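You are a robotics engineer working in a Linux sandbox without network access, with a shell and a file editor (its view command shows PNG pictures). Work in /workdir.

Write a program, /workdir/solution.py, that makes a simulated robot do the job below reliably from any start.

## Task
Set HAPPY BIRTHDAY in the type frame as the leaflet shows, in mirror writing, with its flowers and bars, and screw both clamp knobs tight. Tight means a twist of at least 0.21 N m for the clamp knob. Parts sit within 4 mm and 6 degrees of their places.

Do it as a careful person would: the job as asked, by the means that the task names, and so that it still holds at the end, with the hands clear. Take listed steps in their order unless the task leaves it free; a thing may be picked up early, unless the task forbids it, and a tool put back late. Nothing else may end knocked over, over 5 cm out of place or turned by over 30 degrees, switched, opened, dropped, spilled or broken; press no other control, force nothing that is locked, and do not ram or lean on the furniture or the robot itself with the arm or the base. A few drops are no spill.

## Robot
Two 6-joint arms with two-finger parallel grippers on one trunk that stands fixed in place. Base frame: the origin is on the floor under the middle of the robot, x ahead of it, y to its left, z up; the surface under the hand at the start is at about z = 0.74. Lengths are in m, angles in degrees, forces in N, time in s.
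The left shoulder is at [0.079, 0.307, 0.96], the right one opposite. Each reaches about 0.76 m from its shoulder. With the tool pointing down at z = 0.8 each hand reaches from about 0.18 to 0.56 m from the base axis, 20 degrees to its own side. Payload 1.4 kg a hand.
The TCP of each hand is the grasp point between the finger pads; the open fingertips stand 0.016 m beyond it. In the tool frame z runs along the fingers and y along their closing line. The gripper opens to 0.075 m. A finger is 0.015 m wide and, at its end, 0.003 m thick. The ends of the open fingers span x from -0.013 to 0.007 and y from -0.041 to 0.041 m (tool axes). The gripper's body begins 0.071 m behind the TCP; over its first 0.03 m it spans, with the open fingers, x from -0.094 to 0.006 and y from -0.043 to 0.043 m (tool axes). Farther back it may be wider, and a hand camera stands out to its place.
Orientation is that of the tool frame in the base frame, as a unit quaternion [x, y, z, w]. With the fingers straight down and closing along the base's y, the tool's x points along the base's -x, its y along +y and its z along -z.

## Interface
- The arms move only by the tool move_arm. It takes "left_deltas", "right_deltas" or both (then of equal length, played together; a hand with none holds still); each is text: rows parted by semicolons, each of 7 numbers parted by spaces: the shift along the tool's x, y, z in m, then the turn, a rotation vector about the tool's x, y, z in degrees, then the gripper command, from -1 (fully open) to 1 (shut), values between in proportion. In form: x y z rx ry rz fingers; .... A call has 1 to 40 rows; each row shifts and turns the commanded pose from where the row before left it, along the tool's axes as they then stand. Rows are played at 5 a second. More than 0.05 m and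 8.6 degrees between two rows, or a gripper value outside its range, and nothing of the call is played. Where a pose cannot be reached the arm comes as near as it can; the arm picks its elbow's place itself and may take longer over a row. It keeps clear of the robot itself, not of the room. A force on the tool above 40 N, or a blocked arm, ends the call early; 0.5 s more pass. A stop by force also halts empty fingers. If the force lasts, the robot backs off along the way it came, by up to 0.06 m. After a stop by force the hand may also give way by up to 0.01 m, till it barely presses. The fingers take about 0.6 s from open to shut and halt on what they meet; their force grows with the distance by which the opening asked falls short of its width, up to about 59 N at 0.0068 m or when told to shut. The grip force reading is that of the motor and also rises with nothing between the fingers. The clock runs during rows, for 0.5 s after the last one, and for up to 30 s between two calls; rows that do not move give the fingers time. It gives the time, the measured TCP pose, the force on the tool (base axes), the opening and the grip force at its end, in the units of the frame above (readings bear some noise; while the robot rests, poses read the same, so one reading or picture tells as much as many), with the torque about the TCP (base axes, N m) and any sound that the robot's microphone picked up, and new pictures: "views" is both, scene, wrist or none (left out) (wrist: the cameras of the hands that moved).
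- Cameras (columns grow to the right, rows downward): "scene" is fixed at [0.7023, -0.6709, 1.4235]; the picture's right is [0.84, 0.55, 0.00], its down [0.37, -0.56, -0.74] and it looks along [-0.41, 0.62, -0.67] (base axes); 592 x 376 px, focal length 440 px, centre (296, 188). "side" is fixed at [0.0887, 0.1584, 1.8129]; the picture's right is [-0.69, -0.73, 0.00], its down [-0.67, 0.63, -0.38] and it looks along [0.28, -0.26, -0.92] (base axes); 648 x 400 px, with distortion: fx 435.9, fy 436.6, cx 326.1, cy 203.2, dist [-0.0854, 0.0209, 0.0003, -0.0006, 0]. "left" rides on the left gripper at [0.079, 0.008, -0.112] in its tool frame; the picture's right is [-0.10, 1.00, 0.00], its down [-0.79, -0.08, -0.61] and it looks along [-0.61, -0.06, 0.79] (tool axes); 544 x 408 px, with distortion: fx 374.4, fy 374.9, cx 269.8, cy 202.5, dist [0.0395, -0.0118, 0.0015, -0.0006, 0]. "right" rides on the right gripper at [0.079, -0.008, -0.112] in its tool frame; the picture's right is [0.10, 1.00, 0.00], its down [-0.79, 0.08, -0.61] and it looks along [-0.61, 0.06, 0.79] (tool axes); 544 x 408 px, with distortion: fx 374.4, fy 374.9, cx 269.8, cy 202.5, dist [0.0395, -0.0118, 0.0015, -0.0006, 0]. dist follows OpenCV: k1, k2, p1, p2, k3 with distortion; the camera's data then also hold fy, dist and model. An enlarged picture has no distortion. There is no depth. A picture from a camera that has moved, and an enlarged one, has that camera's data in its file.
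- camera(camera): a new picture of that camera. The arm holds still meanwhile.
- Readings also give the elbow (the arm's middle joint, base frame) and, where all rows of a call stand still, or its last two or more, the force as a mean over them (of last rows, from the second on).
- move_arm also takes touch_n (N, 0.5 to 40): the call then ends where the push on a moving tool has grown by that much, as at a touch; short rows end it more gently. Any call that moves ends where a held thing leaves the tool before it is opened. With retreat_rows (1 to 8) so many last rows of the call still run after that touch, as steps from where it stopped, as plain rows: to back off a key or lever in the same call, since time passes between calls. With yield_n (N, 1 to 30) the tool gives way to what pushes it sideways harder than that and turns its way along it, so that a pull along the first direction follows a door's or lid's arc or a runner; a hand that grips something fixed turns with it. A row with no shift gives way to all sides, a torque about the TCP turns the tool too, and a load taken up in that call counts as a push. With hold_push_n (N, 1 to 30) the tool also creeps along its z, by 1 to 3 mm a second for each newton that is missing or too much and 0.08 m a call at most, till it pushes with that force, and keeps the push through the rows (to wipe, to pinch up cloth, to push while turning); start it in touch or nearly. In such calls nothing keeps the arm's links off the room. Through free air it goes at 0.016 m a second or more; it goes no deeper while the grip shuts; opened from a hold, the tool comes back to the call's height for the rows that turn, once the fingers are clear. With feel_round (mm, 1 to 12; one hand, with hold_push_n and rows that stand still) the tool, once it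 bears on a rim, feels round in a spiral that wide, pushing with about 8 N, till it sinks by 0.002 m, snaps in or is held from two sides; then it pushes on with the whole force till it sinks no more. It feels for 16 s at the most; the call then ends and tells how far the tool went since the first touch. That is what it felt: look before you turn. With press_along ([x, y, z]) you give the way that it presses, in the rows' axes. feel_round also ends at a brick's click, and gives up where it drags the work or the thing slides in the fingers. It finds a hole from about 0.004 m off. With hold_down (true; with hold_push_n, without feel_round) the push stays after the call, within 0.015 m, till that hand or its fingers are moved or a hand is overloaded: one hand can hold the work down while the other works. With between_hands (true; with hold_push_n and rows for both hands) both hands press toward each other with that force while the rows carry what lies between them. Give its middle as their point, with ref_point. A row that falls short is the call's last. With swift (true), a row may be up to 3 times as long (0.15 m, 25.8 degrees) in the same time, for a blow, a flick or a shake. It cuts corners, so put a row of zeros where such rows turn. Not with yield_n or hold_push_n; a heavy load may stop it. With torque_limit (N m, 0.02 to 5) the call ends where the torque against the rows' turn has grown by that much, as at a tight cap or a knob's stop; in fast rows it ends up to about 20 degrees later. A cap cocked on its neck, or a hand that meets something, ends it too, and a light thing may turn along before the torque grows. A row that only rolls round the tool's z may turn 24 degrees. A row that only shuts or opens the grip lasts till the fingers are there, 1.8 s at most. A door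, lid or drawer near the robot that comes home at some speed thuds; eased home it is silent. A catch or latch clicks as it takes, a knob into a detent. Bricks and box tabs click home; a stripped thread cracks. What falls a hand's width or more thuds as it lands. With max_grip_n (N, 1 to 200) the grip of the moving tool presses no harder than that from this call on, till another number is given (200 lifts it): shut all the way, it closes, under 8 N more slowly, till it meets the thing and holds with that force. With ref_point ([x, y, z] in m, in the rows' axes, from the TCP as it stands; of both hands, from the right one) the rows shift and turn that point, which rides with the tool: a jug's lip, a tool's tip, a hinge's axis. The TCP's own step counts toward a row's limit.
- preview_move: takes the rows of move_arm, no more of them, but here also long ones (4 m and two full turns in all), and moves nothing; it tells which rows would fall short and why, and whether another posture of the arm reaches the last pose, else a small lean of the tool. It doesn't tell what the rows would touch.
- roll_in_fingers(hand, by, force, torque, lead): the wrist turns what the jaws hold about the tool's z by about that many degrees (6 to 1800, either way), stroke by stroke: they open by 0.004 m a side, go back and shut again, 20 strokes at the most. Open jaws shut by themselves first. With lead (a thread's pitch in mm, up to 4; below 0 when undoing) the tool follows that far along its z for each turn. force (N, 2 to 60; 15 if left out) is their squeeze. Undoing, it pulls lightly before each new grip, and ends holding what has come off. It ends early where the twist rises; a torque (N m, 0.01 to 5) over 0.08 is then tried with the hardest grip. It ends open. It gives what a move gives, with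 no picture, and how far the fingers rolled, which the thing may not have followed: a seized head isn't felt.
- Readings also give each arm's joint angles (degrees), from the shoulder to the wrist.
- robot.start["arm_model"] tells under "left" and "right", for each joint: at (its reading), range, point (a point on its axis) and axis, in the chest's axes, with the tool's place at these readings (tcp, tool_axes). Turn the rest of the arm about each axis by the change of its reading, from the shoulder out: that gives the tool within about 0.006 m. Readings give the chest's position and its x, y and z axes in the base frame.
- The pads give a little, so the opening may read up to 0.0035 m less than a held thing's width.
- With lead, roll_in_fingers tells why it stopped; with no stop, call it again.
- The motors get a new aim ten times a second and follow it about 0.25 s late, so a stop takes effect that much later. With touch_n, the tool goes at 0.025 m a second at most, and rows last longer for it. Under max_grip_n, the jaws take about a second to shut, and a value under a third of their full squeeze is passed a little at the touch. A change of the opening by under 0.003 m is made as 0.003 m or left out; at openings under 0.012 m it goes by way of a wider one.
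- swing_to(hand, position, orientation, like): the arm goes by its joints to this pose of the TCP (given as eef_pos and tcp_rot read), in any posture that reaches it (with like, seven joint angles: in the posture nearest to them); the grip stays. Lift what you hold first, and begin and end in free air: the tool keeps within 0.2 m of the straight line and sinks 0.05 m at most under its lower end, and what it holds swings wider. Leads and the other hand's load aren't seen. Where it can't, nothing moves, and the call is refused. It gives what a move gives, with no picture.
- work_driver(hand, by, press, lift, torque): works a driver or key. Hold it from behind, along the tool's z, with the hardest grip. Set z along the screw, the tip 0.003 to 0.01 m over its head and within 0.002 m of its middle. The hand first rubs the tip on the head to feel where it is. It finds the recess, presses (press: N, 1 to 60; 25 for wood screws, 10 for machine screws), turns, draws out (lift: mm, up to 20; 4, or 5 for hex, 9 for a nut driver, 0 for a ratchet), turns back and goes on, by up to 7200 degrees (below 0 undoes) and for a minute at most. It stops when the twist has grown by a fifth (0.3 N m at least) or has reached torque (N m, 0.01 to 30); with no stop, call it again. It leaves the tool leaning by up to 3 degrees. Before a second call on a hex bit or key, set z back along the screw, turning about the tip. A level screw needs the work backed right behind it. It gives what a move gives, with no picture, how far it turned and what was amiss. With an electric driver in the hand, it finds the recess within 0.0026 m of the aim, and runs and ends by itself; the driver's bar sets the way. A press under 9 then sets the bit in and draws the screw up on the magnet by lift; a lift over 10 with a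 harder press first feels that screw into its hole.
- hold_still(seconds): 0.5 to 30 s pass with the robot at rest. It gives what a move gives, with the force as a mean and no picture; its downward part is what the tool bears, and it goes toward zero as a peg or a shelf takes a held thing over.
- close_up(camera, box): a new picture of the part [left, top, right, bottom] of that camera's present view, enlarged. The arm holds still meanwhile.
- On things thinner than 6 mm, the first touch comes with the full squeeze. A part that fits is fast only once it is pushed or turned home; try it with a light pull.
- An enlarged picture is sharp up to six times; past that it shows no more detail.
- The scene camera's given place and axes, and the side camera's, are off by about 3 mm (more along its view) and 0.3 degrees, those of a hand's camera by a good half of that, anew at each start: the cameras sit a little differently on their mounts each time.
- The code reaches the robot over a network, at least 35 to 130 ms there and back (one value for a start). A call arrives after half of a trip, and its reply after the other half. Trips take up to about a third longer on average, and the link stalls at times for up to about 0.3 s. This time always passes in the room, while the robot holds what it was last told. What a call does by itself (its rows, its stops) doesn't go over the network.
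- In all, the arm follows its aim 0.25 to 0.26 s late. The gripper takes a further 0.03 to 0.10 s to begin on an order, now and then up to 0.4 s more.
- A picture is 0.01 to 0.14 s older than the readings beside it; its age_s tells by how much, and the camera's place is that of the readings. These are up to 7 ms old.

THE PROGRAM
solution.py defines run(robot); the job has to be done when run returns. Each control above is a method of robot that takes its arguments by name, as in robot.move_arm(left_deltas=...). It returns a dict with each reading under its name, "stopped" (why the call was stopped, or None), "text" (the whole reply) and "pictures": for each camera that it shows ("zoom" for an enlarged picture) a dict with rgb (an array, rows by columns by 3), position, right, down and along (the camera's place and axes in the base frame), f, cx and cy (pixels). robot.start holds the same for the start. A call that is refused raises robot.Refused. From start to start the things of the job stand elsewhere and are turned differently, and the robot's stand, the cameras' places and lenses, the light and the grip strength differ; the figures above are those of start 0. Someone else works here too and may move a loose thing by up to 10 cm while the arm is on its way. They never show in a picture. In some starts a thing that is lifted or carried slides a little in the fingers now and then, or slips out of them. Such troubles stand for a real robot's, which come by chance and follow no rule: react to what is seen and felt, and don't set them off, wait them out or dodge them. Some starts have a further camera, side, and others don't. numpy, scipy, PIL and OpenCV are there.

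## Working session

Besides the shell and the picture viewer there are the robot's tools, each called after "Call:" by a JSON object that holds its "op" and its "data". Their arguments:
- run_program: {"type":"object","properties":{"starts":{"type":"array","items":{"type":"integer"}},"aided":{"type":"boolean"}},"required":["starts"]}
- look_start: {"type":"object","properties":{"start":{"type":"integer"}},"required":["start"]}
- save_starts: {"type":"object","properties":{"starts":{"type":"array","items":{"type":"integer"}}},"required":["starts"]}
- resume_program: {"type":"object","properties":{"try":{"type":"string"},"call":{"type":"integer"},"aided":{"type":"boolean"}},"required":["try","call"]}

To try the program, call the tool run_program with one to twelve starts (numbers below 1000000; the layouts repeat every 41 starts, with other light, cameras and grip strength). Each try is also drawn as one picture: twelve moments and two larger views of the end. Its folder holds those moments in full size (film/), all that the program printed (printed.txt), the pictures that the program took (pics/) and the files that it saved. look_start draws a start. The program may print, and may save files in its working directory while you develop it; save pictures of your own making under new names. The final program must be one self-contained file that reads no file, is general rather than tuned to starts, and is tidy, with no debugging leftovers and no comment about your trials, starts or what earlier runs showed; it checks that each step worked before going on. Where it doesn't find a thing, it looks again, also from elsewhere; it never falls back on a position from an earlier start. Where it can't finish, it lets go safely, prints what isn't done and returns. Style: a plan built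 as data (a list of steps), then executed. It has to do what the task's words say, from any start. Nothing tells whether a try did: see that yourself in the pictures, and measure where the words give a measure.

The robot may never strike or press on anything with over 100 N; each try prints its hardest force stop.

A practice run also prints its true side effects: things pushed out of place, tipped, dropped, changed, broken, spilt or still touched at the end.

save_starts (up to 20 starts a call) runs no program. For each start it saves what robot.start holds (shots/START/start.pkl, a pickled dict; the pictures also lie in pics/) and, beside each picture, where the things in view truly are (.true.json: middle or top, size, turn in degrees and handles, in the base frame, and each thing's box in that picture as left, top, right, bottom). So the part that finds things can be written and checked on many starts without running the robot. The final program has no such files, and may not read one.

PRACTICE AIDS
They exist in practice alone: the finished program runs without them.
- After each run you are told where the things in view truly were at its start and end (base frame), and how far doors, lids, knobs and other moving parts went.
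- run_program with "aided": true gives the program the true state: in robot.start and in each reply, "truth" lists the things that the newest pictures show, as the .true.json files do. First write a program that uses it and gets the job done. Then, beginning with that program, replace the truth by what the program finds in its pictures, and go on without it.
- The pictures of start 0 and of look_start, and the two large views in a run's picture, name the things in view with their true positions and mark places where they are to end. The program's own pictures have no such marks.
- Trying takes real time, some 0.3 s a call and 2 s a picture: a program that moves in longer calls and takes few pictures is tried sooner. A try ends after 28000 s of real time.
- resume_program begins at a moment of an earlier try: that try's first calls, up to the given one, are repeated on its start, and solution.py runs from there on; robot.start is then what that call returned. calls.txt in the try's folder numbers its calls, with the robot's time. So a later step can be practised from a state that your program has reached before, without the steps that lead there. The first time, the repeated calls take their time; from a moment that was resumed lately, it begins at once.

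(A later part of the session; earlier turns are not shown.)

```bash
cd /workdir; ls; ls src dev; wc -l src/*.py dev/*.py; cat dev/build.sh
```

```text
dev
pics
runs
shots
solution.py
src
start0
tmp
dev:
build.sh
e1.py
e2.py
e3.py
e4.py
e5.py
kin.py
load.py
mont.py
ortho.py
rec.py
shapes.py
trk.py
x1.py

src:
a_geo.py
b_shapes.py
c_vision.py
d_world.py
e_arm.py
g_job.py
  165 src/a_geo.py
  153 src/b_shapes.py
  275 src/c_vision.py
  294 src/d_world.py
  228 src/e_arm.py
  110 src/g_job.py
   27 dev/e1.py
   58 dev/e2.py
   45 dev/e3.py
   31 dev/e4.py
   26 dev/e5.py
   61 dev/kin.py
   17 dev/load.py
   14 dev/mont.py
   31 dev/ortho.py
   10 dev/rec.py
   62 dev/shapes.py
   96 dev/trk.py
   24 dev/x1.py
 1727 total
#!/bin/sh
cd /workdir; cat src/*.py "$@" > solution.py; python3 -m pyflakes solution.py 2>/dev/null; python3 -c "import ast;ast.parse(open('solution.py').read())"
```

```bash
cd /workdir; cat src/a_geo.py src/b_shapes.py
```

```text
"""Set HAPPY BIRTHDAY in the type frame as the leaflet shows and screw both clamp knobs tight.

The job is a list of steps (PLAN, at the end of the file). Every picture feeds one filter that
holds the places of the things and the errors of the arms; every move is aimed through it.
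"""
import itertools
from dataclasses import dataclass

import cv2
import numpy as np
from scipy.spatial import ConvexHull
from scipy.spatial.transform import Rotation

MM, DEG = 1e-3, np.pi / 180
X, Y, Z = np.eye(3)
TABLE = 0.74
WORK_AREA = np.array([[0.12, -0.65], [0.88, 0.70]])


# ---------------------------------------------------------------- poses

def unit(v):
    return v / np.linalg.norm(v, axis=-1, keepdims=True)


def rot(v):
    return cv2.Rodrigues(np.array(v, float))[0]


def rotvec(R):
    return Rotation.from_matrix(R).as_rotvec()


def skew(v):
    return np.array([[0, -v[2], v[1]], [v[2], 0, -v[0]], [-v[1], v[0], 0]])


def pose(R, p=(0, 0, 0)):
    T = np.eye(4)
    T[:3, :3], T[:3, 3] = R, p
    return T


def shift(p):
    return pose(np.eye(3), p)


def turn(v, about=np.zeros(3)):
    R = rot(v)
    return pose(R, about - R @ about)


def flat(x, y, yaw, z=TABLE):
    return pose(rot(yaw * Z), (x, y, z))


def inv(T):
    return pose(T[:3, :3].T, -T[:3, :3].T @ T[:3, 3])


def apply(T, points):
    return points @ T[:3, :3].T + T[:3, 3]


def nudge(T, d):
    """T shifted by d[:3] and turned by d[3:] about its own origin, in base axes."""
    return pose(rot(d[3:]) @ T[:3, :3], T[:3, 3] + d[:3])


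def offset(A, B):
    """The nudge that takes A to B."""
    return np.r_[B[:3, 3] - A[:3, 3], rotvec(B[:3, :3] @ A[:3, :3].T)]


def carry(d):
    """Matrix that takes a nudge over to a point d further on the same body."""
    A = np.eye(6)
    A[:3, 3:] = -skew(d)
    return A


def heading(T):
    return np.arctan2(T[1, 0] - T[0, 1], T[0, 0] + T[1, 1])


def spread(mm, degrees):
    return np.r_[np.ones(3) * mm * MM, np.ones(3) * degrees * DEG]


def grid(*axes):
    return np.stack(np.meshgrid(*axes, indexing='ij'), -1).reshape(-1, len(axes))


# ---------------------------------------------------------------- kinematics

SIDE = {'left': 1, 'right': -1}
LOW = np.array([-148, -88, 2, -88, 2, -118]) * DEG
HIGH = np.array([173, 118, 175, 88, 178, 118]) * DEG
UPPER_ARM, FOREARM, BEND = 0.264, np.hypot(0.245, 0.06), np.arctan2(0.06, 0.245)


def shoulder(hand):
    return np.array([0.06, 0.3 * SIDE[hand], 0.96])


def chain(hand, q):
    """The tool's pose, and a point on each joint and its axis."""
    s = SIDE[hand]
    points = shoulder(hand) + [[0, 0, 0], [.02, 0, 0], [.02, 0, .264], [-.04, 0, .509], [-.04, 0, .583], [-.04, 0, .583]]
    axes = np.array([-s * Z, Y, Y, Y, -s * X, Y])
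    tool = pose(np.array([X, s * Z, -s * Y]).T, points[5] + [0.044, -0.1663 * s, 0])
    M = np.eye(4)
    for j in range(6):
        step = turn(axes[j] * q[j], points[j])
        points[j], axes[j] = apply(M, points[j]), M[:3, :3] @ axes[j]
        M = M @ step
    return M @ tool, points, axes


def fk(hand, q):
    return chain(hand, q)[0]


def jacobian(hand, q):
    T, points, axes = chain(hand, q)
    return np.vstack([np.cross(axes, T[:3, 3] - points).T, axes.T])


def ik(hand, T):
    """Joint angles for a pose or a stack of poses; out of reach, the elbow comes out straight."""
    s, x, z = SIDE[hand], T[..., :3, 0], T[..., :3, 2]
    wrist = T[..., :3, 3] - 0.044 * x - 0.1663 * z - shoulder(hand)
    azimuth = np.arctan2(wrist[..., 1], wrist[..., 0])
    out = np.stack([np.cos(azimuth), np.sin(azimuth), 0 * azimuth], -1)
    pitch = np.arctan2((z * out).sum(-1), z[..., 2]) % (2 * np.pi)
    swivel = np.arccos(np.clip(-s * np.cross(out, z)[..., 2], -1, 1))
    r = (wrist * out).sum(-1) - 0.02 - 0.074 * np.sin(pitch)
    h = wrist[..., 2] - 0.074 * np.cos(pitch)
    elbow = np.arccos(np.clip((r * r + h * h - UPPER_ARM ** 2 - FOREARM ** 2) / (2 * UPPER_ARM * FOREARM), -1, 1))
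    lift = np.arctan2(r, h) - np.arctan2(FOREARM * np.sin(elbow), UPPER_ARM + FOREARM * np.cos(elbow))
    zero = np.cos(pitch)[..., None] * out - np.sin(pitch)[..., None] * Z
    roll = -s * np.arctan2((np.cross(zero, x) * z).sum(-1), (zero * x).sum(-1))
    return np.stack([-s * azimuth, lift, elbow + BEND, pitch - lift - elbow - BEND, swivel, roll], -1)


def strain(q):
    """A cost that grows toward the joint limits and a straight elbow; infinite past them."""
    limit = np.minimum(q - LOW, HIGH - q).min(-1) / DEG
    elbow = (q[..., 2] - BEND) / DEG
    cost = (np.maximum(0, 14 - limit) / 7) ** 2 + (np.maximum(0, 65 - elbow) / 20) ** 2
    return np.where((limit > 5) & (elbow > 18), cost, np.inf)


def weight_torques(hand, q):
    T, points, axes = chain(hand, q)
    centres = np.vstack([(points[1:4] + points[2:5]) / 2, apply(T, np.array([[-.044, 0, -.13], [-.03, 0, -.085]]))])
    weights = np.array([11.8, 9.8, 4.4, 3.4, 5.9])
    return np.array([np.cross(Z, weights[max(j - 1, 0):] @ (centres[max(j - 1, 0):] - points[j])) @ axes[j] for j in range(6)])


def downward(p, yaw=0.0, lean=0.0):
    """A tool pose with the fingers down, turned by yaw, its tips swung away from its camera by lean."""
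    return pose(rot(yaw * Z) @ rot(-lean * Y) @ np.diag([-1.0, 1, -1]), p)


# ---------------------------------------------------------------- shapes

WARM, INK, ANY, NONE = range(4)
DEPTH, WOOD, RELIEF = 29.9 * MM, 20.4 * MM, 22.7 * MM
WIDTH = dict(zip('*HAPYBIRTDSEN', np.array([27, 22, 24, 19, 23, 20, 12, 21.4, 18, 21, 19.5, 18.5, 23.4]) * MM))
GLYPHS = {
    'H': '-9.7,-12.5 -3.5,-12.5 -3.5,-3.2 3.5,-3.2 3.5,-12.5 9.7,-12.5 9.7,12.5 3.5,12.5 3.5,3.3 -3.5,3.3 -3.5,12.5 -9.7,12.5',
    'A': '-10.8,-12.5 -4.4,-12.5 -3.5,-9.1 3.5,-9.1 4.4,-12.5 10.8,-12.5 3.7,12.5 -3.7,12.5|0,5.5 2.2,-3.3 -2.2,-3.3',
    'P': '-8.2,4 -7.5,-.5 -5.6,-3.2 -2.6,-4.4 2.1,-4.4 2.1,-12.5 8.2,-12.5 8.2,12.5 -2.6,12.5 -5.6,11.3 -7.5,8.6'
         '|2.1,6.6 2.1,1.4 -1,1.4 -2.1,4 -1,6.6',
    'Y': '-3,-12.5 3,-12.5 3,-2.6 10.1,12.5 3.6,12.5 0,4.4 -3.6,12.5 -10.1,12.5 -3,-2.6',
    'B': '-5.5,.6 -8,-2 -8.7,-5.5 -7.7,-9.9 -4.2,-12.5 8.7,-12.5 8.7,12.5 -3.6,12.5 -7.4,10 -8.3,6 -7.6,2.7'
         '|2.7,7 2.7,2.8 -1.4,2.8 -2.2,4.9 -1.4,7|2.7,-2.5 2.7,-6.6 -1.9,-6.6 -2.8,-4.5 -1.9,-2.5',
    'I': '-3.1,-12.5 3.1,-12.5 3.1,12.5 -3.1,12.5',
    'R': '-9.2,-12.5 -2.5,-12.5 .6,-3.6 3.1,-3.6 3.1,-12.5 9.2,-12.5 9.2,12.5 -3.2,12.5 -6.5,11 -8.5,7.6 -8.8,3.5 -7.6,-.1 -5.5,-2.7'
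         '|3.1,6.4 3.1,2.3 -1.6,2.3 -2.7,4.3 -1.6,6.4',
    'T': '-2.6,-12.5 2.6,-12.5 2.6,6 7.7,6 7.7,12.5 -7.7,12.5 -7.7,6 -2.6,6',
    'D': '-9.2,0 -8.6,-5 -6.8,-9.1 -3.7,-11.6 1,-12.5 9.2,-12.5 9.2,12.5 1,12.5 -3.7,11.6 -6.8,9.1 -8.6,5'
         '|3,6.5 3,-6.5 0,-6.4 -2.1,-4.7 -2.8,0 -2.1,4.7 0,6.4',
    'S': '0,12.5 -4,11.8 -7,9.5 -8.3,3.9 -3,3.9 -2,6.4 1,6.7 2.2,5 1,3.9 -5,1.6 -7.4,-1 -8.1,-5 -6.9,-9.5 -4,-11.8 0,-12.5 '
         '3.8,-11.8 6.8,-9.3 7.9,-4.4 2.6,-4.4 1.4,-6.9 -1.6,-6.9 -2.3,-5.1 -.8,-4 5,-2.1 7.7,.6 8.3,4.5 6.9,9.6 4,11.9',
    'E': '8,-12.5 8,12.5 -7.7,12.5 -7.7,6.4 2.2,6.4 2.2,3.1 -6.2,3.1 -6.2,-2.8 2.2,-2.8 2.2,-6.4 -8,-6.4 -8,-12.5',
    'N': '-10.3,-12.5 -4.4,-12.5 4.2,.5 4.2,-12.5 10.3,-12.5 10.3,12.5 4.4,12.5 -4.2,-.5 -4.2,12.5 -10.3,12.5',
}
TWO_WAYS = {'*', 'H', 'I', 'S', 'N', 'bar', 'clamp'}
BAR = np.array([162, 18, 15]) * MM
CLAMP, HANDLE = np.array([162, 24, 13]) * MM, np.array([23.5, 12, 14]) * MM
KNOB_RADIUS, KNOB_HEAD, KNOB_TOP, FLANGE_RADIUS, FLANGE_TOP = np.array([12.5, 12, 22.7, 13.9, 1.5]) * MM
INSIDE = np.array([74.4, 81.9]) * MM
BED, RAIL, RAIL_TOP, POST_TOP, STUD_TOP = np.array([5.7, 12.4, 15.2, 18.9, 31]) * MM
STUDS = np.array([[-55.2, -50], [-55.2, 50]]) * MM
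LEAFLET, LEAFLET_LEAN = np.array([0.42, 0.297]), 30 * DEG


def rectangle(length, width, centre=(0, 0)):
    return np.array([[-1, -1], [1, -1], [1, 1], [-1, 1]]) * [length / 2, width / 2] + centre


def circle(radius, centre=(0, 0), n=16):
    t = np.arange(n) * 2 * np.pi / n
    return np.c_[np.cos(t), np.sin(t)] * radius / np.cos(np.pi / n) + centre


def glyph(kind):
    """Outlines of a block's raised mirror letter, each with the ink on its left."""
    if kind == '*':
        petal = (circle(0.95, n=10) * [3.9, 2.25] + [7.7, 0]) * MM
        return [petal @ rot(k * np.pi / 4 * Z)[:2, :2] for k in range(8)]
    loops = [np.array([p.split(',') for p in text.split()], np.float32) for text in GLYPHS[kind].split('|')]
    return [p[::1 if (cv2.contourArea(p, True) > 0) == (k == 0) else -1].astype(float) * MM for k, p in enumerate(loops)]


def prism(outline, low, high):
    return np.array([[*p, z] for z in (low, high) for p in outline])


def prism_edges(outline, low, high, look, step):
    """Rows of: point, stride, the normals of both faces, and how it looks as an outline and as a crease."""
    rows, crease = [], NONE if look == INK else ANY
    ahead = np.roll(outline, -1, 0) - outline
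    outward = unit(np.c_[ahead[:, 1], -ahead[:, 0], 0 * ahead[:, 0]])
    for i, (a, side, normal) in enumerate(zip(outline, ahead, outward)):
        lines = [([*a, z], [*side, 0], up, crease) for z, up in ((low, -Z), (high, Z))]
        if look != INK:
            lines.append(([*a, low], (high - low) * Z, outward[i - 1], crease if len(outline) == 4 else NONE))
        for start, span, other, inner in lines:
            n = max(1, round(np.linalg.norm(span) / step))
            stride = np.array(span) / n
            rows += [[*(start + stride * (k + 0.5)), *stride, *other, *normal, look, inner] for k in range(n)]
    return np.array(rows)


class Solids:
    """Convex bodies, each as the planes of its faces."""

    def __init__(self, bodies):
        self.bodies = list(bodies)
        self.planes = np.vstack(self.bodies + [np.zeros((0, 4))])
        self.starts = np.cumsum([0] + [len(b) for b in self.bodies])[:-1]

    @staticmethod
    def around(*corner_sets):
        return Solids(np.unique(ConvexHull(c).equations.round(7), axis=0) for c in corner_sets)

    @staticmethod
    def join(many):
        return Solids(b for solids in many for b in solids.bodies)

    def at(self, T):
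        M = inv(T)
        return Solids(b @ M for b in self.bodies)

    def gap(self, points):
        """How far each point is from the nearest body; below zero inside."""
        if not self.bodies:
            return np.ones(len(points))
        return np.maximum.reduceat(points @ self.planes[:, :3].T + self.planes[:, 3], self.starts, 1).min(1)

    def hide(self, points, eye, grow):
        """Which points are hidden from the eye."""
        if not self.bodies:
            return np.zeros(len(points), bool)
        out = points @ self.planes[:, :3].T + self.planes[:, 3] - grow
        rate = (eye - points) @ self.planes[:, :3].T + 1e-12
        enter = np.maximum.reduceat(np.where(rate < 0, -out / rate, 0), self.starts, 1)
        leave = np.minimum.reduceat(np.where(rate > 0, -out / rate, 1), self.starts, 1)
        return (leave > np.maximum(enter, 0)).any(1)


class Shape:
    def __init__(self, prisms, look, step, print_edges=()):
        self.hulls = [prism(*p) for p in prisms]
        self.solids = Solids.around(*self.hulls)
        self.corners = np.vstack(self.hulls)
        self.radius = np.linalg.norm(self.corners, axis=1).max()
        self.middle = (self.corners.min(0) + self.corners.max(0)) / 2
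        self.edges = np.vstack([prism_edges(*p, look, step) for p in prisms] + list(print_edges))


def frame_prisms():
    (x, y), r = INSIDE, RAIL
    parts = [(rectangle(2 * (x + r), 222.4 * MM), 0, BED)]
    for s, stud in zip((-1, 1), STUDS):
        parts += [(rectangle(r, 2 * (y + r), (s * (x + r / 2), 0)), BED, RAIL_TOP),
                  (rectangle(2 * x, r, (0, s * (y + r / 2))), BED, RAIL_TOP),
                  (circle(6.9 * MM, stud, 10), BED, POST_TOP), (circle(2.3 * MM, stud, 6), POST_TOP, STUD_TOP)]
    return parts


SHAPES = {kind: Shape([(rectangle(width, DEPTH), 0, WOOD)], WARM, 3 * MM,
                      [prism_edges(loop, WOOD, RELIEF, INK, 3 * MM) for loop in glyph(kind)])
          for kind, width in WIDTH.items()}
SHAPES['bar'] = Shape([(rectangle(*BAR[:2]), 0, BAR[2])], WARM, 4 * MM)
SHAPES['clamp'] = Shape([(rectangle(*CLAMP[:2]), 0, CLAMP[2]), (rectangle(*HANDLE[:2]), CLAMP[2], CLAMP[2] + HANDLE[2])], ANY, 4 * MM)
SHAPES['knob'] = Shape([(circle(FLANGE_RADIUS), 0, FLANGE_TOP), (circle(KNOB_RADIUS), KNOB_HEAD, KNOB_TOP)], WARM, 4 * MM)
SHAPES['frame'] = Shape(frame_prisms(), ANY, 8 * MM)
EASEL = Solids.around(np.array([[x, y, z] for y in (-LEAFLET[0] / 2, LEAFLET[0] / 2) for x, z in
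                                ((-0.003, 0), (0.15, 0), (0.15, 0.265))]))
ROBOT_STAND = Solids.around(prism(rectangle(0.3, 0.9), 0.82, 0.91))

FINGERTIP = 0.016
FINGER = np.array([[x, y, z] for z, back, thick in ((FINGERTIP, -.004, .003), (-.006, -.026, .007), (-.05, -.07, .027))
                   for x in (back, .006) for y in (0, thick)])


def hand_camera(side):
    u, _, w = np.linalg.svd([[-.0972 * side, -.787, -.6095], [.9953, -.0768 * side, -.06 * side], [0, -.6125, .7905]])
    return pose(u @ w, [0.0789, 0.008 * side, -0.1125])


HAND_CAMERA = {hand: hand_camera(side) for hand, side in SIDE.items()}
```

```bash
cd /workdir; cat src/c_vision.py
```

```text
# ---------------------------------------------------------------- pictures

class View:
    """A picture without distortion. T is the camera's pose; free marks the pixels that show the room."""

    def __init__(self, picture, camera):
        self.camera, self.rgb, self.f = camera, picture['rgb'], picture['f']
        self.centre = np.array([picture['cx'], picture['cy']]) - 0.5
        self.size = self.rgb.shape[1::-1]
        u, _, w = np.linalg.svd(np.array([picture['right'], picture['down'], picture['along']]).T)
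        self.T = self.nominal = pose(u @ w, picture['position'])
        self.free = picture.get('free', np.ones(self.rgb.shape[:2], np.uint8))
        if picture.get('dist') is not None:
            square = np.array([[self.f, 0, self.centre[0]], [0, self.f, self.centre[1]], [0, 0, 1]])
            lens = square.copy()
            lens[1, 1] = picture['fy']
            maps = cv2.initUndistortRectifyMap(lens, np.array(picture['dist'], float), None, square, self.size, cv2.CV_32FC1)
            self.rgb = cv2.remap(self.rgb, *maps, cv2.INTER_CUBIC, borderMode=cv2.BORDER_REPLICATE)
            self.free = cv2.remap(self.free, *maps, cv2.INTER_NEAREST)
        self.colour = self.tone = None

    @property
    def eye(self):
        return self.T[:3, 3]

    def balance(self, grey):
        """Express the colours in terms of the table's."""
        self.colour = cv2.GaussianBlur(self.rgb.astype(np.float32), (0, 0), 0.7) / np.float32(grey)
        self.tone = cv2.transform(self.colour, np.float32([[1, 0, -1], [1 / 3, 1 / 3, 1 / 3]]))

    def pixels(self, points):
        c = apply(inv(self.T), points)
        return self.centre + self.f * c[..., :2] / np.maximum(c[..., 2:], 1e-3)

    def on_plane(self, pixels, z):
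        rays = np.c_[(pixels - self.centre) / self.f, np.ones(len(pixels))] @ self.T[:3, :3].T
        return self.eye + rays * ((z - self.eye[2]) / np.minimum(rays[:, 2], -1e-3))[:, None]

    @staticmethod
    def sample(image, pixels):
        maps = np.clip(pixels, -9, 3e4).astype(np.float32).reshape(len(pixels), -1, 2)
        return cv2.remap(image, maps, None, cv2.INTER_LINEAR).reshape(pixels.shape[:-1] + image.shape[2:])

    def shows(self, points):
        return self.sample(self.free, self.pixels(points)) > 0

    def detail(self, points):
        """Pixels to the millimetre on a level surface at these points, in the worse direction."""
        sight = self.eye - points
        return self.f * MM * sight[..., 2] / (sight ** 2).sum(-1)

    def cover(self, corners):
        cv2.fillConvexPoly(self.free, cv2.convexHull(np.clip(self.pixels(corners), -1e4, 1e4).astype(np.int32)), 0)

    def from_above(self, z, step, least_detail):
        """The plane at height z as a map (rows along x): its points, their colours, and where it is seen."""
        coarse = grid(*[np.arange(a, b, 0.01) for a, b in WORK_AREA.T], [z])
        coarse = coarse[self.shows(coarse) & (self.detail(coarse) > least_detail)]
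        if len(coarse) < 4:
            return None
        xs, ys = [np.arange(a - 0.02, b + 0.02, step) for a, b in zip(coarse.min(0)[:2], coarse.max(0))]
        points = grid(xs, ys, [z]).reshape(len(xs), len(ys), 3)
        pixels = self.pixels(points)
        blur = 0.4 * step / MM * np.median(self.detail(coarse))
        return points, self.sample(cv2.GaussianBlur(self.colour, (0, 0), blur), pixels), self.sample(self.free, pixels) > 0


@dataclass
class Fit:
    """A pose found from edges. For a small nudge d its cost is d.info.d - 2 pull.d."""
    T: np.ndarray
    info: np.ndarray
    pull: np.ndarray
    share: float
    count: int


def seen_edges(view, shape, T, others):
    """The shape's edge points that the view shows: points, strides, outward directions, looks."""
    E, eye = shape.edges, apply(inv(T), view.eye)
    sight = unit(eye - E[:, :3])
    a, b = (sight * E[:, 6:9]).sum(1), (sight * E[:, 9:12]).sum(1)
    near = np.minimum(a, b)
    look = np.where(near <= 0, E[:, 12], np.where(near > 0.15, E[:, 13], NONE))
    keep = np.flatnonzero((np.maximum(a, b) > 0) & (look != NONE))
    keep = keep[~shape.solids.hide(E[keep, :3], eye, -0.2 * MM)]
    if len(keep):
        points = apply(T, E[keep, :3])
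        keep = keep[view.shows(points) & ~others.hide(points, view.eye, 1.5 * MM)]
    return E[keep, :3], E[keep, 3:6], E[keep, 6:9] + E[keep, 9:12], look[keep]


def edge_profiles(view, edges, T, reach):
    """Edge strength across each edge point, the edges' normals, and pixels moved for a nudge of T."""
    R = T[:3, :3]
    arms, strides, outward, look = edges[0] @ R.T, edges[1] @ R.T, edges[2] @ R.T, edges[3][:, None]
    points = arms + T[:3, 3]
    at = view.pixels(points)
    along = view.pixels(points + strides / 2) - view.pixels(points - strides / 2)
    normal = unit(along[:, ::-1] * [1, -1] + 1e-9)
    normal *= np.where(((view.pixels(points + 1e-4 * outward) - at) * normal).sum(1) < 0, -1, 1)[:, None]
    lanes = at[:, None] + np.array([-.3, -.1, .1, .3])[:, None] * along[:, None]
    spots = lanes[:, :, None] + np.arange(-reach - 1, reach + 2)[:, None] * normal[:, None, None]
    tone, free = view.sample(view.tone, spots).mean(1), view.sample(view.free, spots).min(1)
    warm, light = np.moveaxis(tone[:, 2:] - tone[:, :-2], -1, 0)
    strength = np.where(look == WARM, -3 * warm, np.where(look == INK, light, np.hypot(light, 2 * warm)))
    strength = np.maximum(strength, 0) / np.maximum(tone[..., 1].mean(1, keepdims=True), 0.15) * free[:, 2:] * free[:, :-2]
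    c = apply(inv(view.T), points)
    rate = (view.f / c[:, 2:] * np.c_[normal, -(normal * c[:, :2]).sum(1) / c[:, 2]]) @ view.T[:3, :3].T
    return strength, normal, np.c_[rate, np.cross(arms, rate)]


def nearest_peaks(strength, expected, width):
    reach = strength.shape[1] // 2
    a, b, c = strength[:, :-2], strength[:, 1:-1], strength[:, 2:]
    places = np.arange(1 - reach, reach) + 0.5 * (a - c) / np.minimum(a - 2 * b + c, -1e-6)
    trust = ((b >= c) & (b > a) & (a > 0) & (c > 0)) * b / (b + 0.12) * np.exp(-0.5 * ((places - expected[:, None]) / width) ** 2)
    best = np.arange(len(strength)), trust.argmax(1)
    return np.where(trust[best] > 0, places[best], 0), trust[best]


def fit_edges(view, shape, T, doubt, play, others):
    """Slide a shape onto the picture's edges from T, whose covariance is doubt, seeking as far as play."""
    stiffness, moved = np.linalg.inv(doubt), np.zeros(6)
    first = int(np.clip(2 + play * view.f / np.linalg.norm(apply(T, shape.middle) - view.eye), 5, 24))
    for reach, widths in ((first, (first / 4 + 1, 3, 2)), (6, (2, 1.5)), (4, (1.5, 1.2))):
        edges = seen_edges(view, shape, T, others)
        if len(edges[0]) < 12:
            return None
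        strength, normal, J = edge_profiles(view, edges, T, reach)
        expected = np.zeros(len(J))
        if not moved.any():
            slides = grid(*[np.arange(1 - reach, reach)] * 2)
            slides = slides[np.hypot(*slides.T) < reach]
            hits = (strength / (strength + 0.12))[np.arange(len(J)), np.rint(slides @ normal.T).astype(int) + reach]
            expected = normal @ slides[(hits.mean(1) - 0.05 * (slides ** 2).sum(1) / reach ** 2).argmax()]
        for width in widths:
            found, trust = nearest_peaks(strength, expected, width)
            info = J.T @ (J * trust[:, None]) / 2
            d = np.linalg.solve(info + stiffness, J.T @ (trust * found) / 2 - stiffness @ moved)
            expected = J @ d
        T, moved = nudge(T, d), moved + d
    good = (trust > 0.2) & (abs(found - expected) < 1.2)
    return Fit(T, info, J.T @ (trust * (found - expected)) / 2, good.mean(), good.sum())


# ---------------------------------------------------------------- finding things in a picture

CELL, PATCH, TURNS = 1.25 * MM, 32, 36


def glyph_templates():
    """For each letter and turn: the ink's pattern and the block's top, as flat pictures."""
    patterns, tops = [], []
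    for kind, k in itertools.product(WIDTH, range(TURNS)):
        R, pair = rot(2 * np.pi * k / TURNS * Z)[:2, :2], []
        for loops in (glyph(kind), [rectangle(WIDTH[kind], DEPTH)]):
            fine = np.zeros((4 * PATCH, 4 * PATCH), np.float32)
            cv2.fillPoly(fine, [np.rint((p @ R.T)[:, ::-1] / CELL * 4 + 2 * PATCH - 0.5).astype(np.int32) for p in loops], 1)
            pair.append(cv2.GaussianBlur(cv2.resize(fine, (PATCH, PATCH), interpolation=cv2.INTER_AREA), (0, 0), 0.5).ravel())
        ink, top = pair
        pattern = top * ((ink * top).sum() / top.sum() - ink)
        patterns.append(pattern / np.sqrt((pattern ** 2 / np.maximum(top, 1e-6)).sum()))
        tops.append(top)
    return np.array(patterns).T, np.array(tops).T


PATTERNS, TOPS = glyph_templates()


def summits(image, level, apart):
    best = cv2.dilate(image, np.ones((apart, apart), np.uint8))
    cells = np.argwhere((image == best) & (image > level))
    return cells[np.argsort(-image[tuple(cells.T)])][:40]


def tints(colour):
    """Brightness, and how much of the colour is redness and yellowness."""
    red, green, blue = np.moveaxis(colour, -1, 0)
    light = (red + green + blue) / 3
    return light, (red - green) / (light + 0.1), (green - blue) / (light + 0.1)


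def find_small_things(view, wanted):
    """Guesses at blocks and knobs: for each spot, a list of (score, kind, pose), best first."""
    above = view.from_above(TABLE + WOOD + 1.5 * MM, CELL, 0.45)
    if above is None:
        return []
    points, colour, seen = above
    light, red, yellow = tints(colour)
    ink = cv2.GaussianBlur(np.clip(np.minimum(red - yellow, red), 0, 0.25) * seen * (light < 1.1), (0, 0), 5)
    brass = cv2.GaussianBlur(np.clip(yellow - 0.3, 0, 0.3) * seen, (0, 0), 6)
    guesses = []
    for cell in summits(brass, 0.12, 21):
        x, y, _ = view.on_plane(view.pixels(points[tuple(cell)][None]), TABLE + 0.6 * KNOB_TOP)[0]
        if wanted(points[tuple(cell)]):
            guesses.append([(0.7, 'knob', flat(x, y, 0))])
    slack = 5
    padded = np.pad(np.log(colour[..., 1] + 0.1), PATCH // 2 + slack, 'edge')
    for i, j in summits(ink, 0.03, 13):
        if not wanted(points[i, j]):
            continue
        window = padded[i:i + PATCH + 2 * slack, j:j + PATCH + 2 * slack]
        patches = np.lib.stride_tricks.sliding_window_view(window, (PATCH, PATCH)).reshape(-1, PATCH ** 2)
        scatter = patches ** 2 @ TOPS - (patches @ TOPS) ** 2 / TOPS.sum(0)
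        scores = (patches @ PATTERNS / np.sqrt(scatter + 0.01 * TOPS.sum(0))).T.reshape(len(WIDTH), TURNS, 2 * slack + 1, -1)
        options = []
        for kind, table in zip(WIDTH, scores):
            k, a, b = np.unravel_index(table.argmax(), table.shape)
            x, y = points[i, j, :2] + (np.array([a, b]) - slack - 0.5) * CELL
            options.append((table.max(), kind, flat(x, y, 2 * np.pi * k / TURNS)))
        guesses.append(sorted(options, key=lambda option: -option[0]))
    return sorted(guesses, key=lambda options: -options[0][0])


def find_rectangles(view, z, outlines, turns, warm, wanted):
    """Poses at which rectangles of these sizes about one centre best match the edges at height z."""
    step = 2 * MM
    above = view.from_above(TABLE + z, step, 0.4)
    if above is None:
        return []
    points, colour, seen = above
    light, red, yellow = tints(colour)
    image = 2 * red if warm else np.log(light + 0.1)
    seen = cv2.erode((seen & wanted(points.reshape(-1, 3)).reshape(seen.shape)).astype(np.uint8), np.ones((3, 3)))
    slopes = [cv2.Sobel(image, -1, 1 - axis, axis, scale=0.25) * seen for axis in (1, 0)]
    n, peaks = int(np.hypot(*image.shape)), []
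    for yaw in turns:
        R = rot(yaw * Z)[:2, :2]
        origin = np.array(image.shape) / 2 - R @ [n / 2, n / 2]
        warp = np.c_[R[::-1, ::-1], origin[::-1]]
        score = 0
        for axis in (0, 1):
            across = cv2.warpAffine(slopes[0] * np.float32(R[0, axis]) + slopes[1] * np.float32(R[1, axis]), warp, (n, n),
                                    flags=cv2.INTER_LINEAR | cv2.WARP_INVERSE_MAP)
            across = cv2.blur(across, (7, 1) if axis == 0 else (1, 7))
            for size, sign in itertools.product(outlines, (-1, 1)):
                edge = np.maximum(sign * across, 0) if warm else abs(across)
                span = round(size[1 - axis] / step) | 1
                side = cv2.blur(edge / (edge + 0.1), (span, 1) if axis == 0 else (1, span))
                score = score + np.roll(np.sqrt(size[1 - axis] * (side + 1e-3)), sign * round(size[axis] / 2 / step), axis)
        for cell in summits(score.astype(np.float32), 0.6 * score.max(), 25)[:6]:
            peaks.append((score[tuple(cell)], flat(*(points[0, 0, :2] + (R @ cell + origin) * step), yaw)))
    kept = []
    for _, T in sorted(peaks, key=lambda peak: -peak[0]):
        if len(kept) < 8 and all(np.linalg.norm(T[:3, 3] - K[:3, 3]) > 0.02 for K in kept):
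            kept.append(T)
    return kept


def find_leaflet(view, frame):
    """The match and pose of the leaflet's foot, sought behind the frame by its pattern of drawings."""
    spots = grid(np.arange(8, 420, 14), np.arange(36, 297, 14))
    shade = np.zeros(len(spots))
    panels = [(18 + 100 * c, 52 + 88 * r, 102 + 100 * c, 114 + 88 * r, 0.5) for r, c in itertools.product(range(3), range(4))][:9]
    for left, top, right, bottom, dark in panels + [(15, 44, 104, 107, 1), (132, 212, 237, 288, 1), (290, 218, 373, 286, 1)]:
        shade[((spots > (left, top)) & (spots < (right, bottom))).all(1)] = dark
    up = LEAFLET[1] - spots[:, 1] * MM
    sheet = np.c_[up * np.sin(LEAFLET_LEAN), LEAFLET[0] / 2 - spots[:, 0] * MM, 0.006 + up * np.cos(LEAFLET_LEAN)]
    light = cv2.GaussianBlur(view.tone[..., 1], (0, 0), 5 * MM * view.f / np.linalg.norm(view.eye - frame[:3, 3]))
    best = (0.0, flat(frame[0, 3] + 0.22, frame[1, 3], 0))
    for scale in (1, 0.25):
        centre = best[1]
        slides = grid(np.arange(-8, 9) * 0.01 * scale, np.arange(-12, 13) * 0.012 * scale, [0])
        for yaw in np.arange(-6, 7) * 2.5 * DEG * scale:
            T = nudge(centre, np.r_[0, 0, 0, yaw * Z])
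            pixels = view.pixels(apply(T, sheet) + slides[:, None])
            seen = view.sample(view.free, pixels).astype(np.float32)
            a, b = [seen * (v - ((seen * v).sum(1) / (seen.sum(1) + 1))[:, None]) for v in (view.sample(light, pixels), -shade)]
            match = (a * b).sum(1) / np.sqrt((a * a).sum(1) * (b * b).sum(1) + 1e-6) * seen.mean(1) ** 0.3
            if match.max() > best[0]:
                best = (match.max(), shift(slides[match.argmax()]) @ T)
    return best
```

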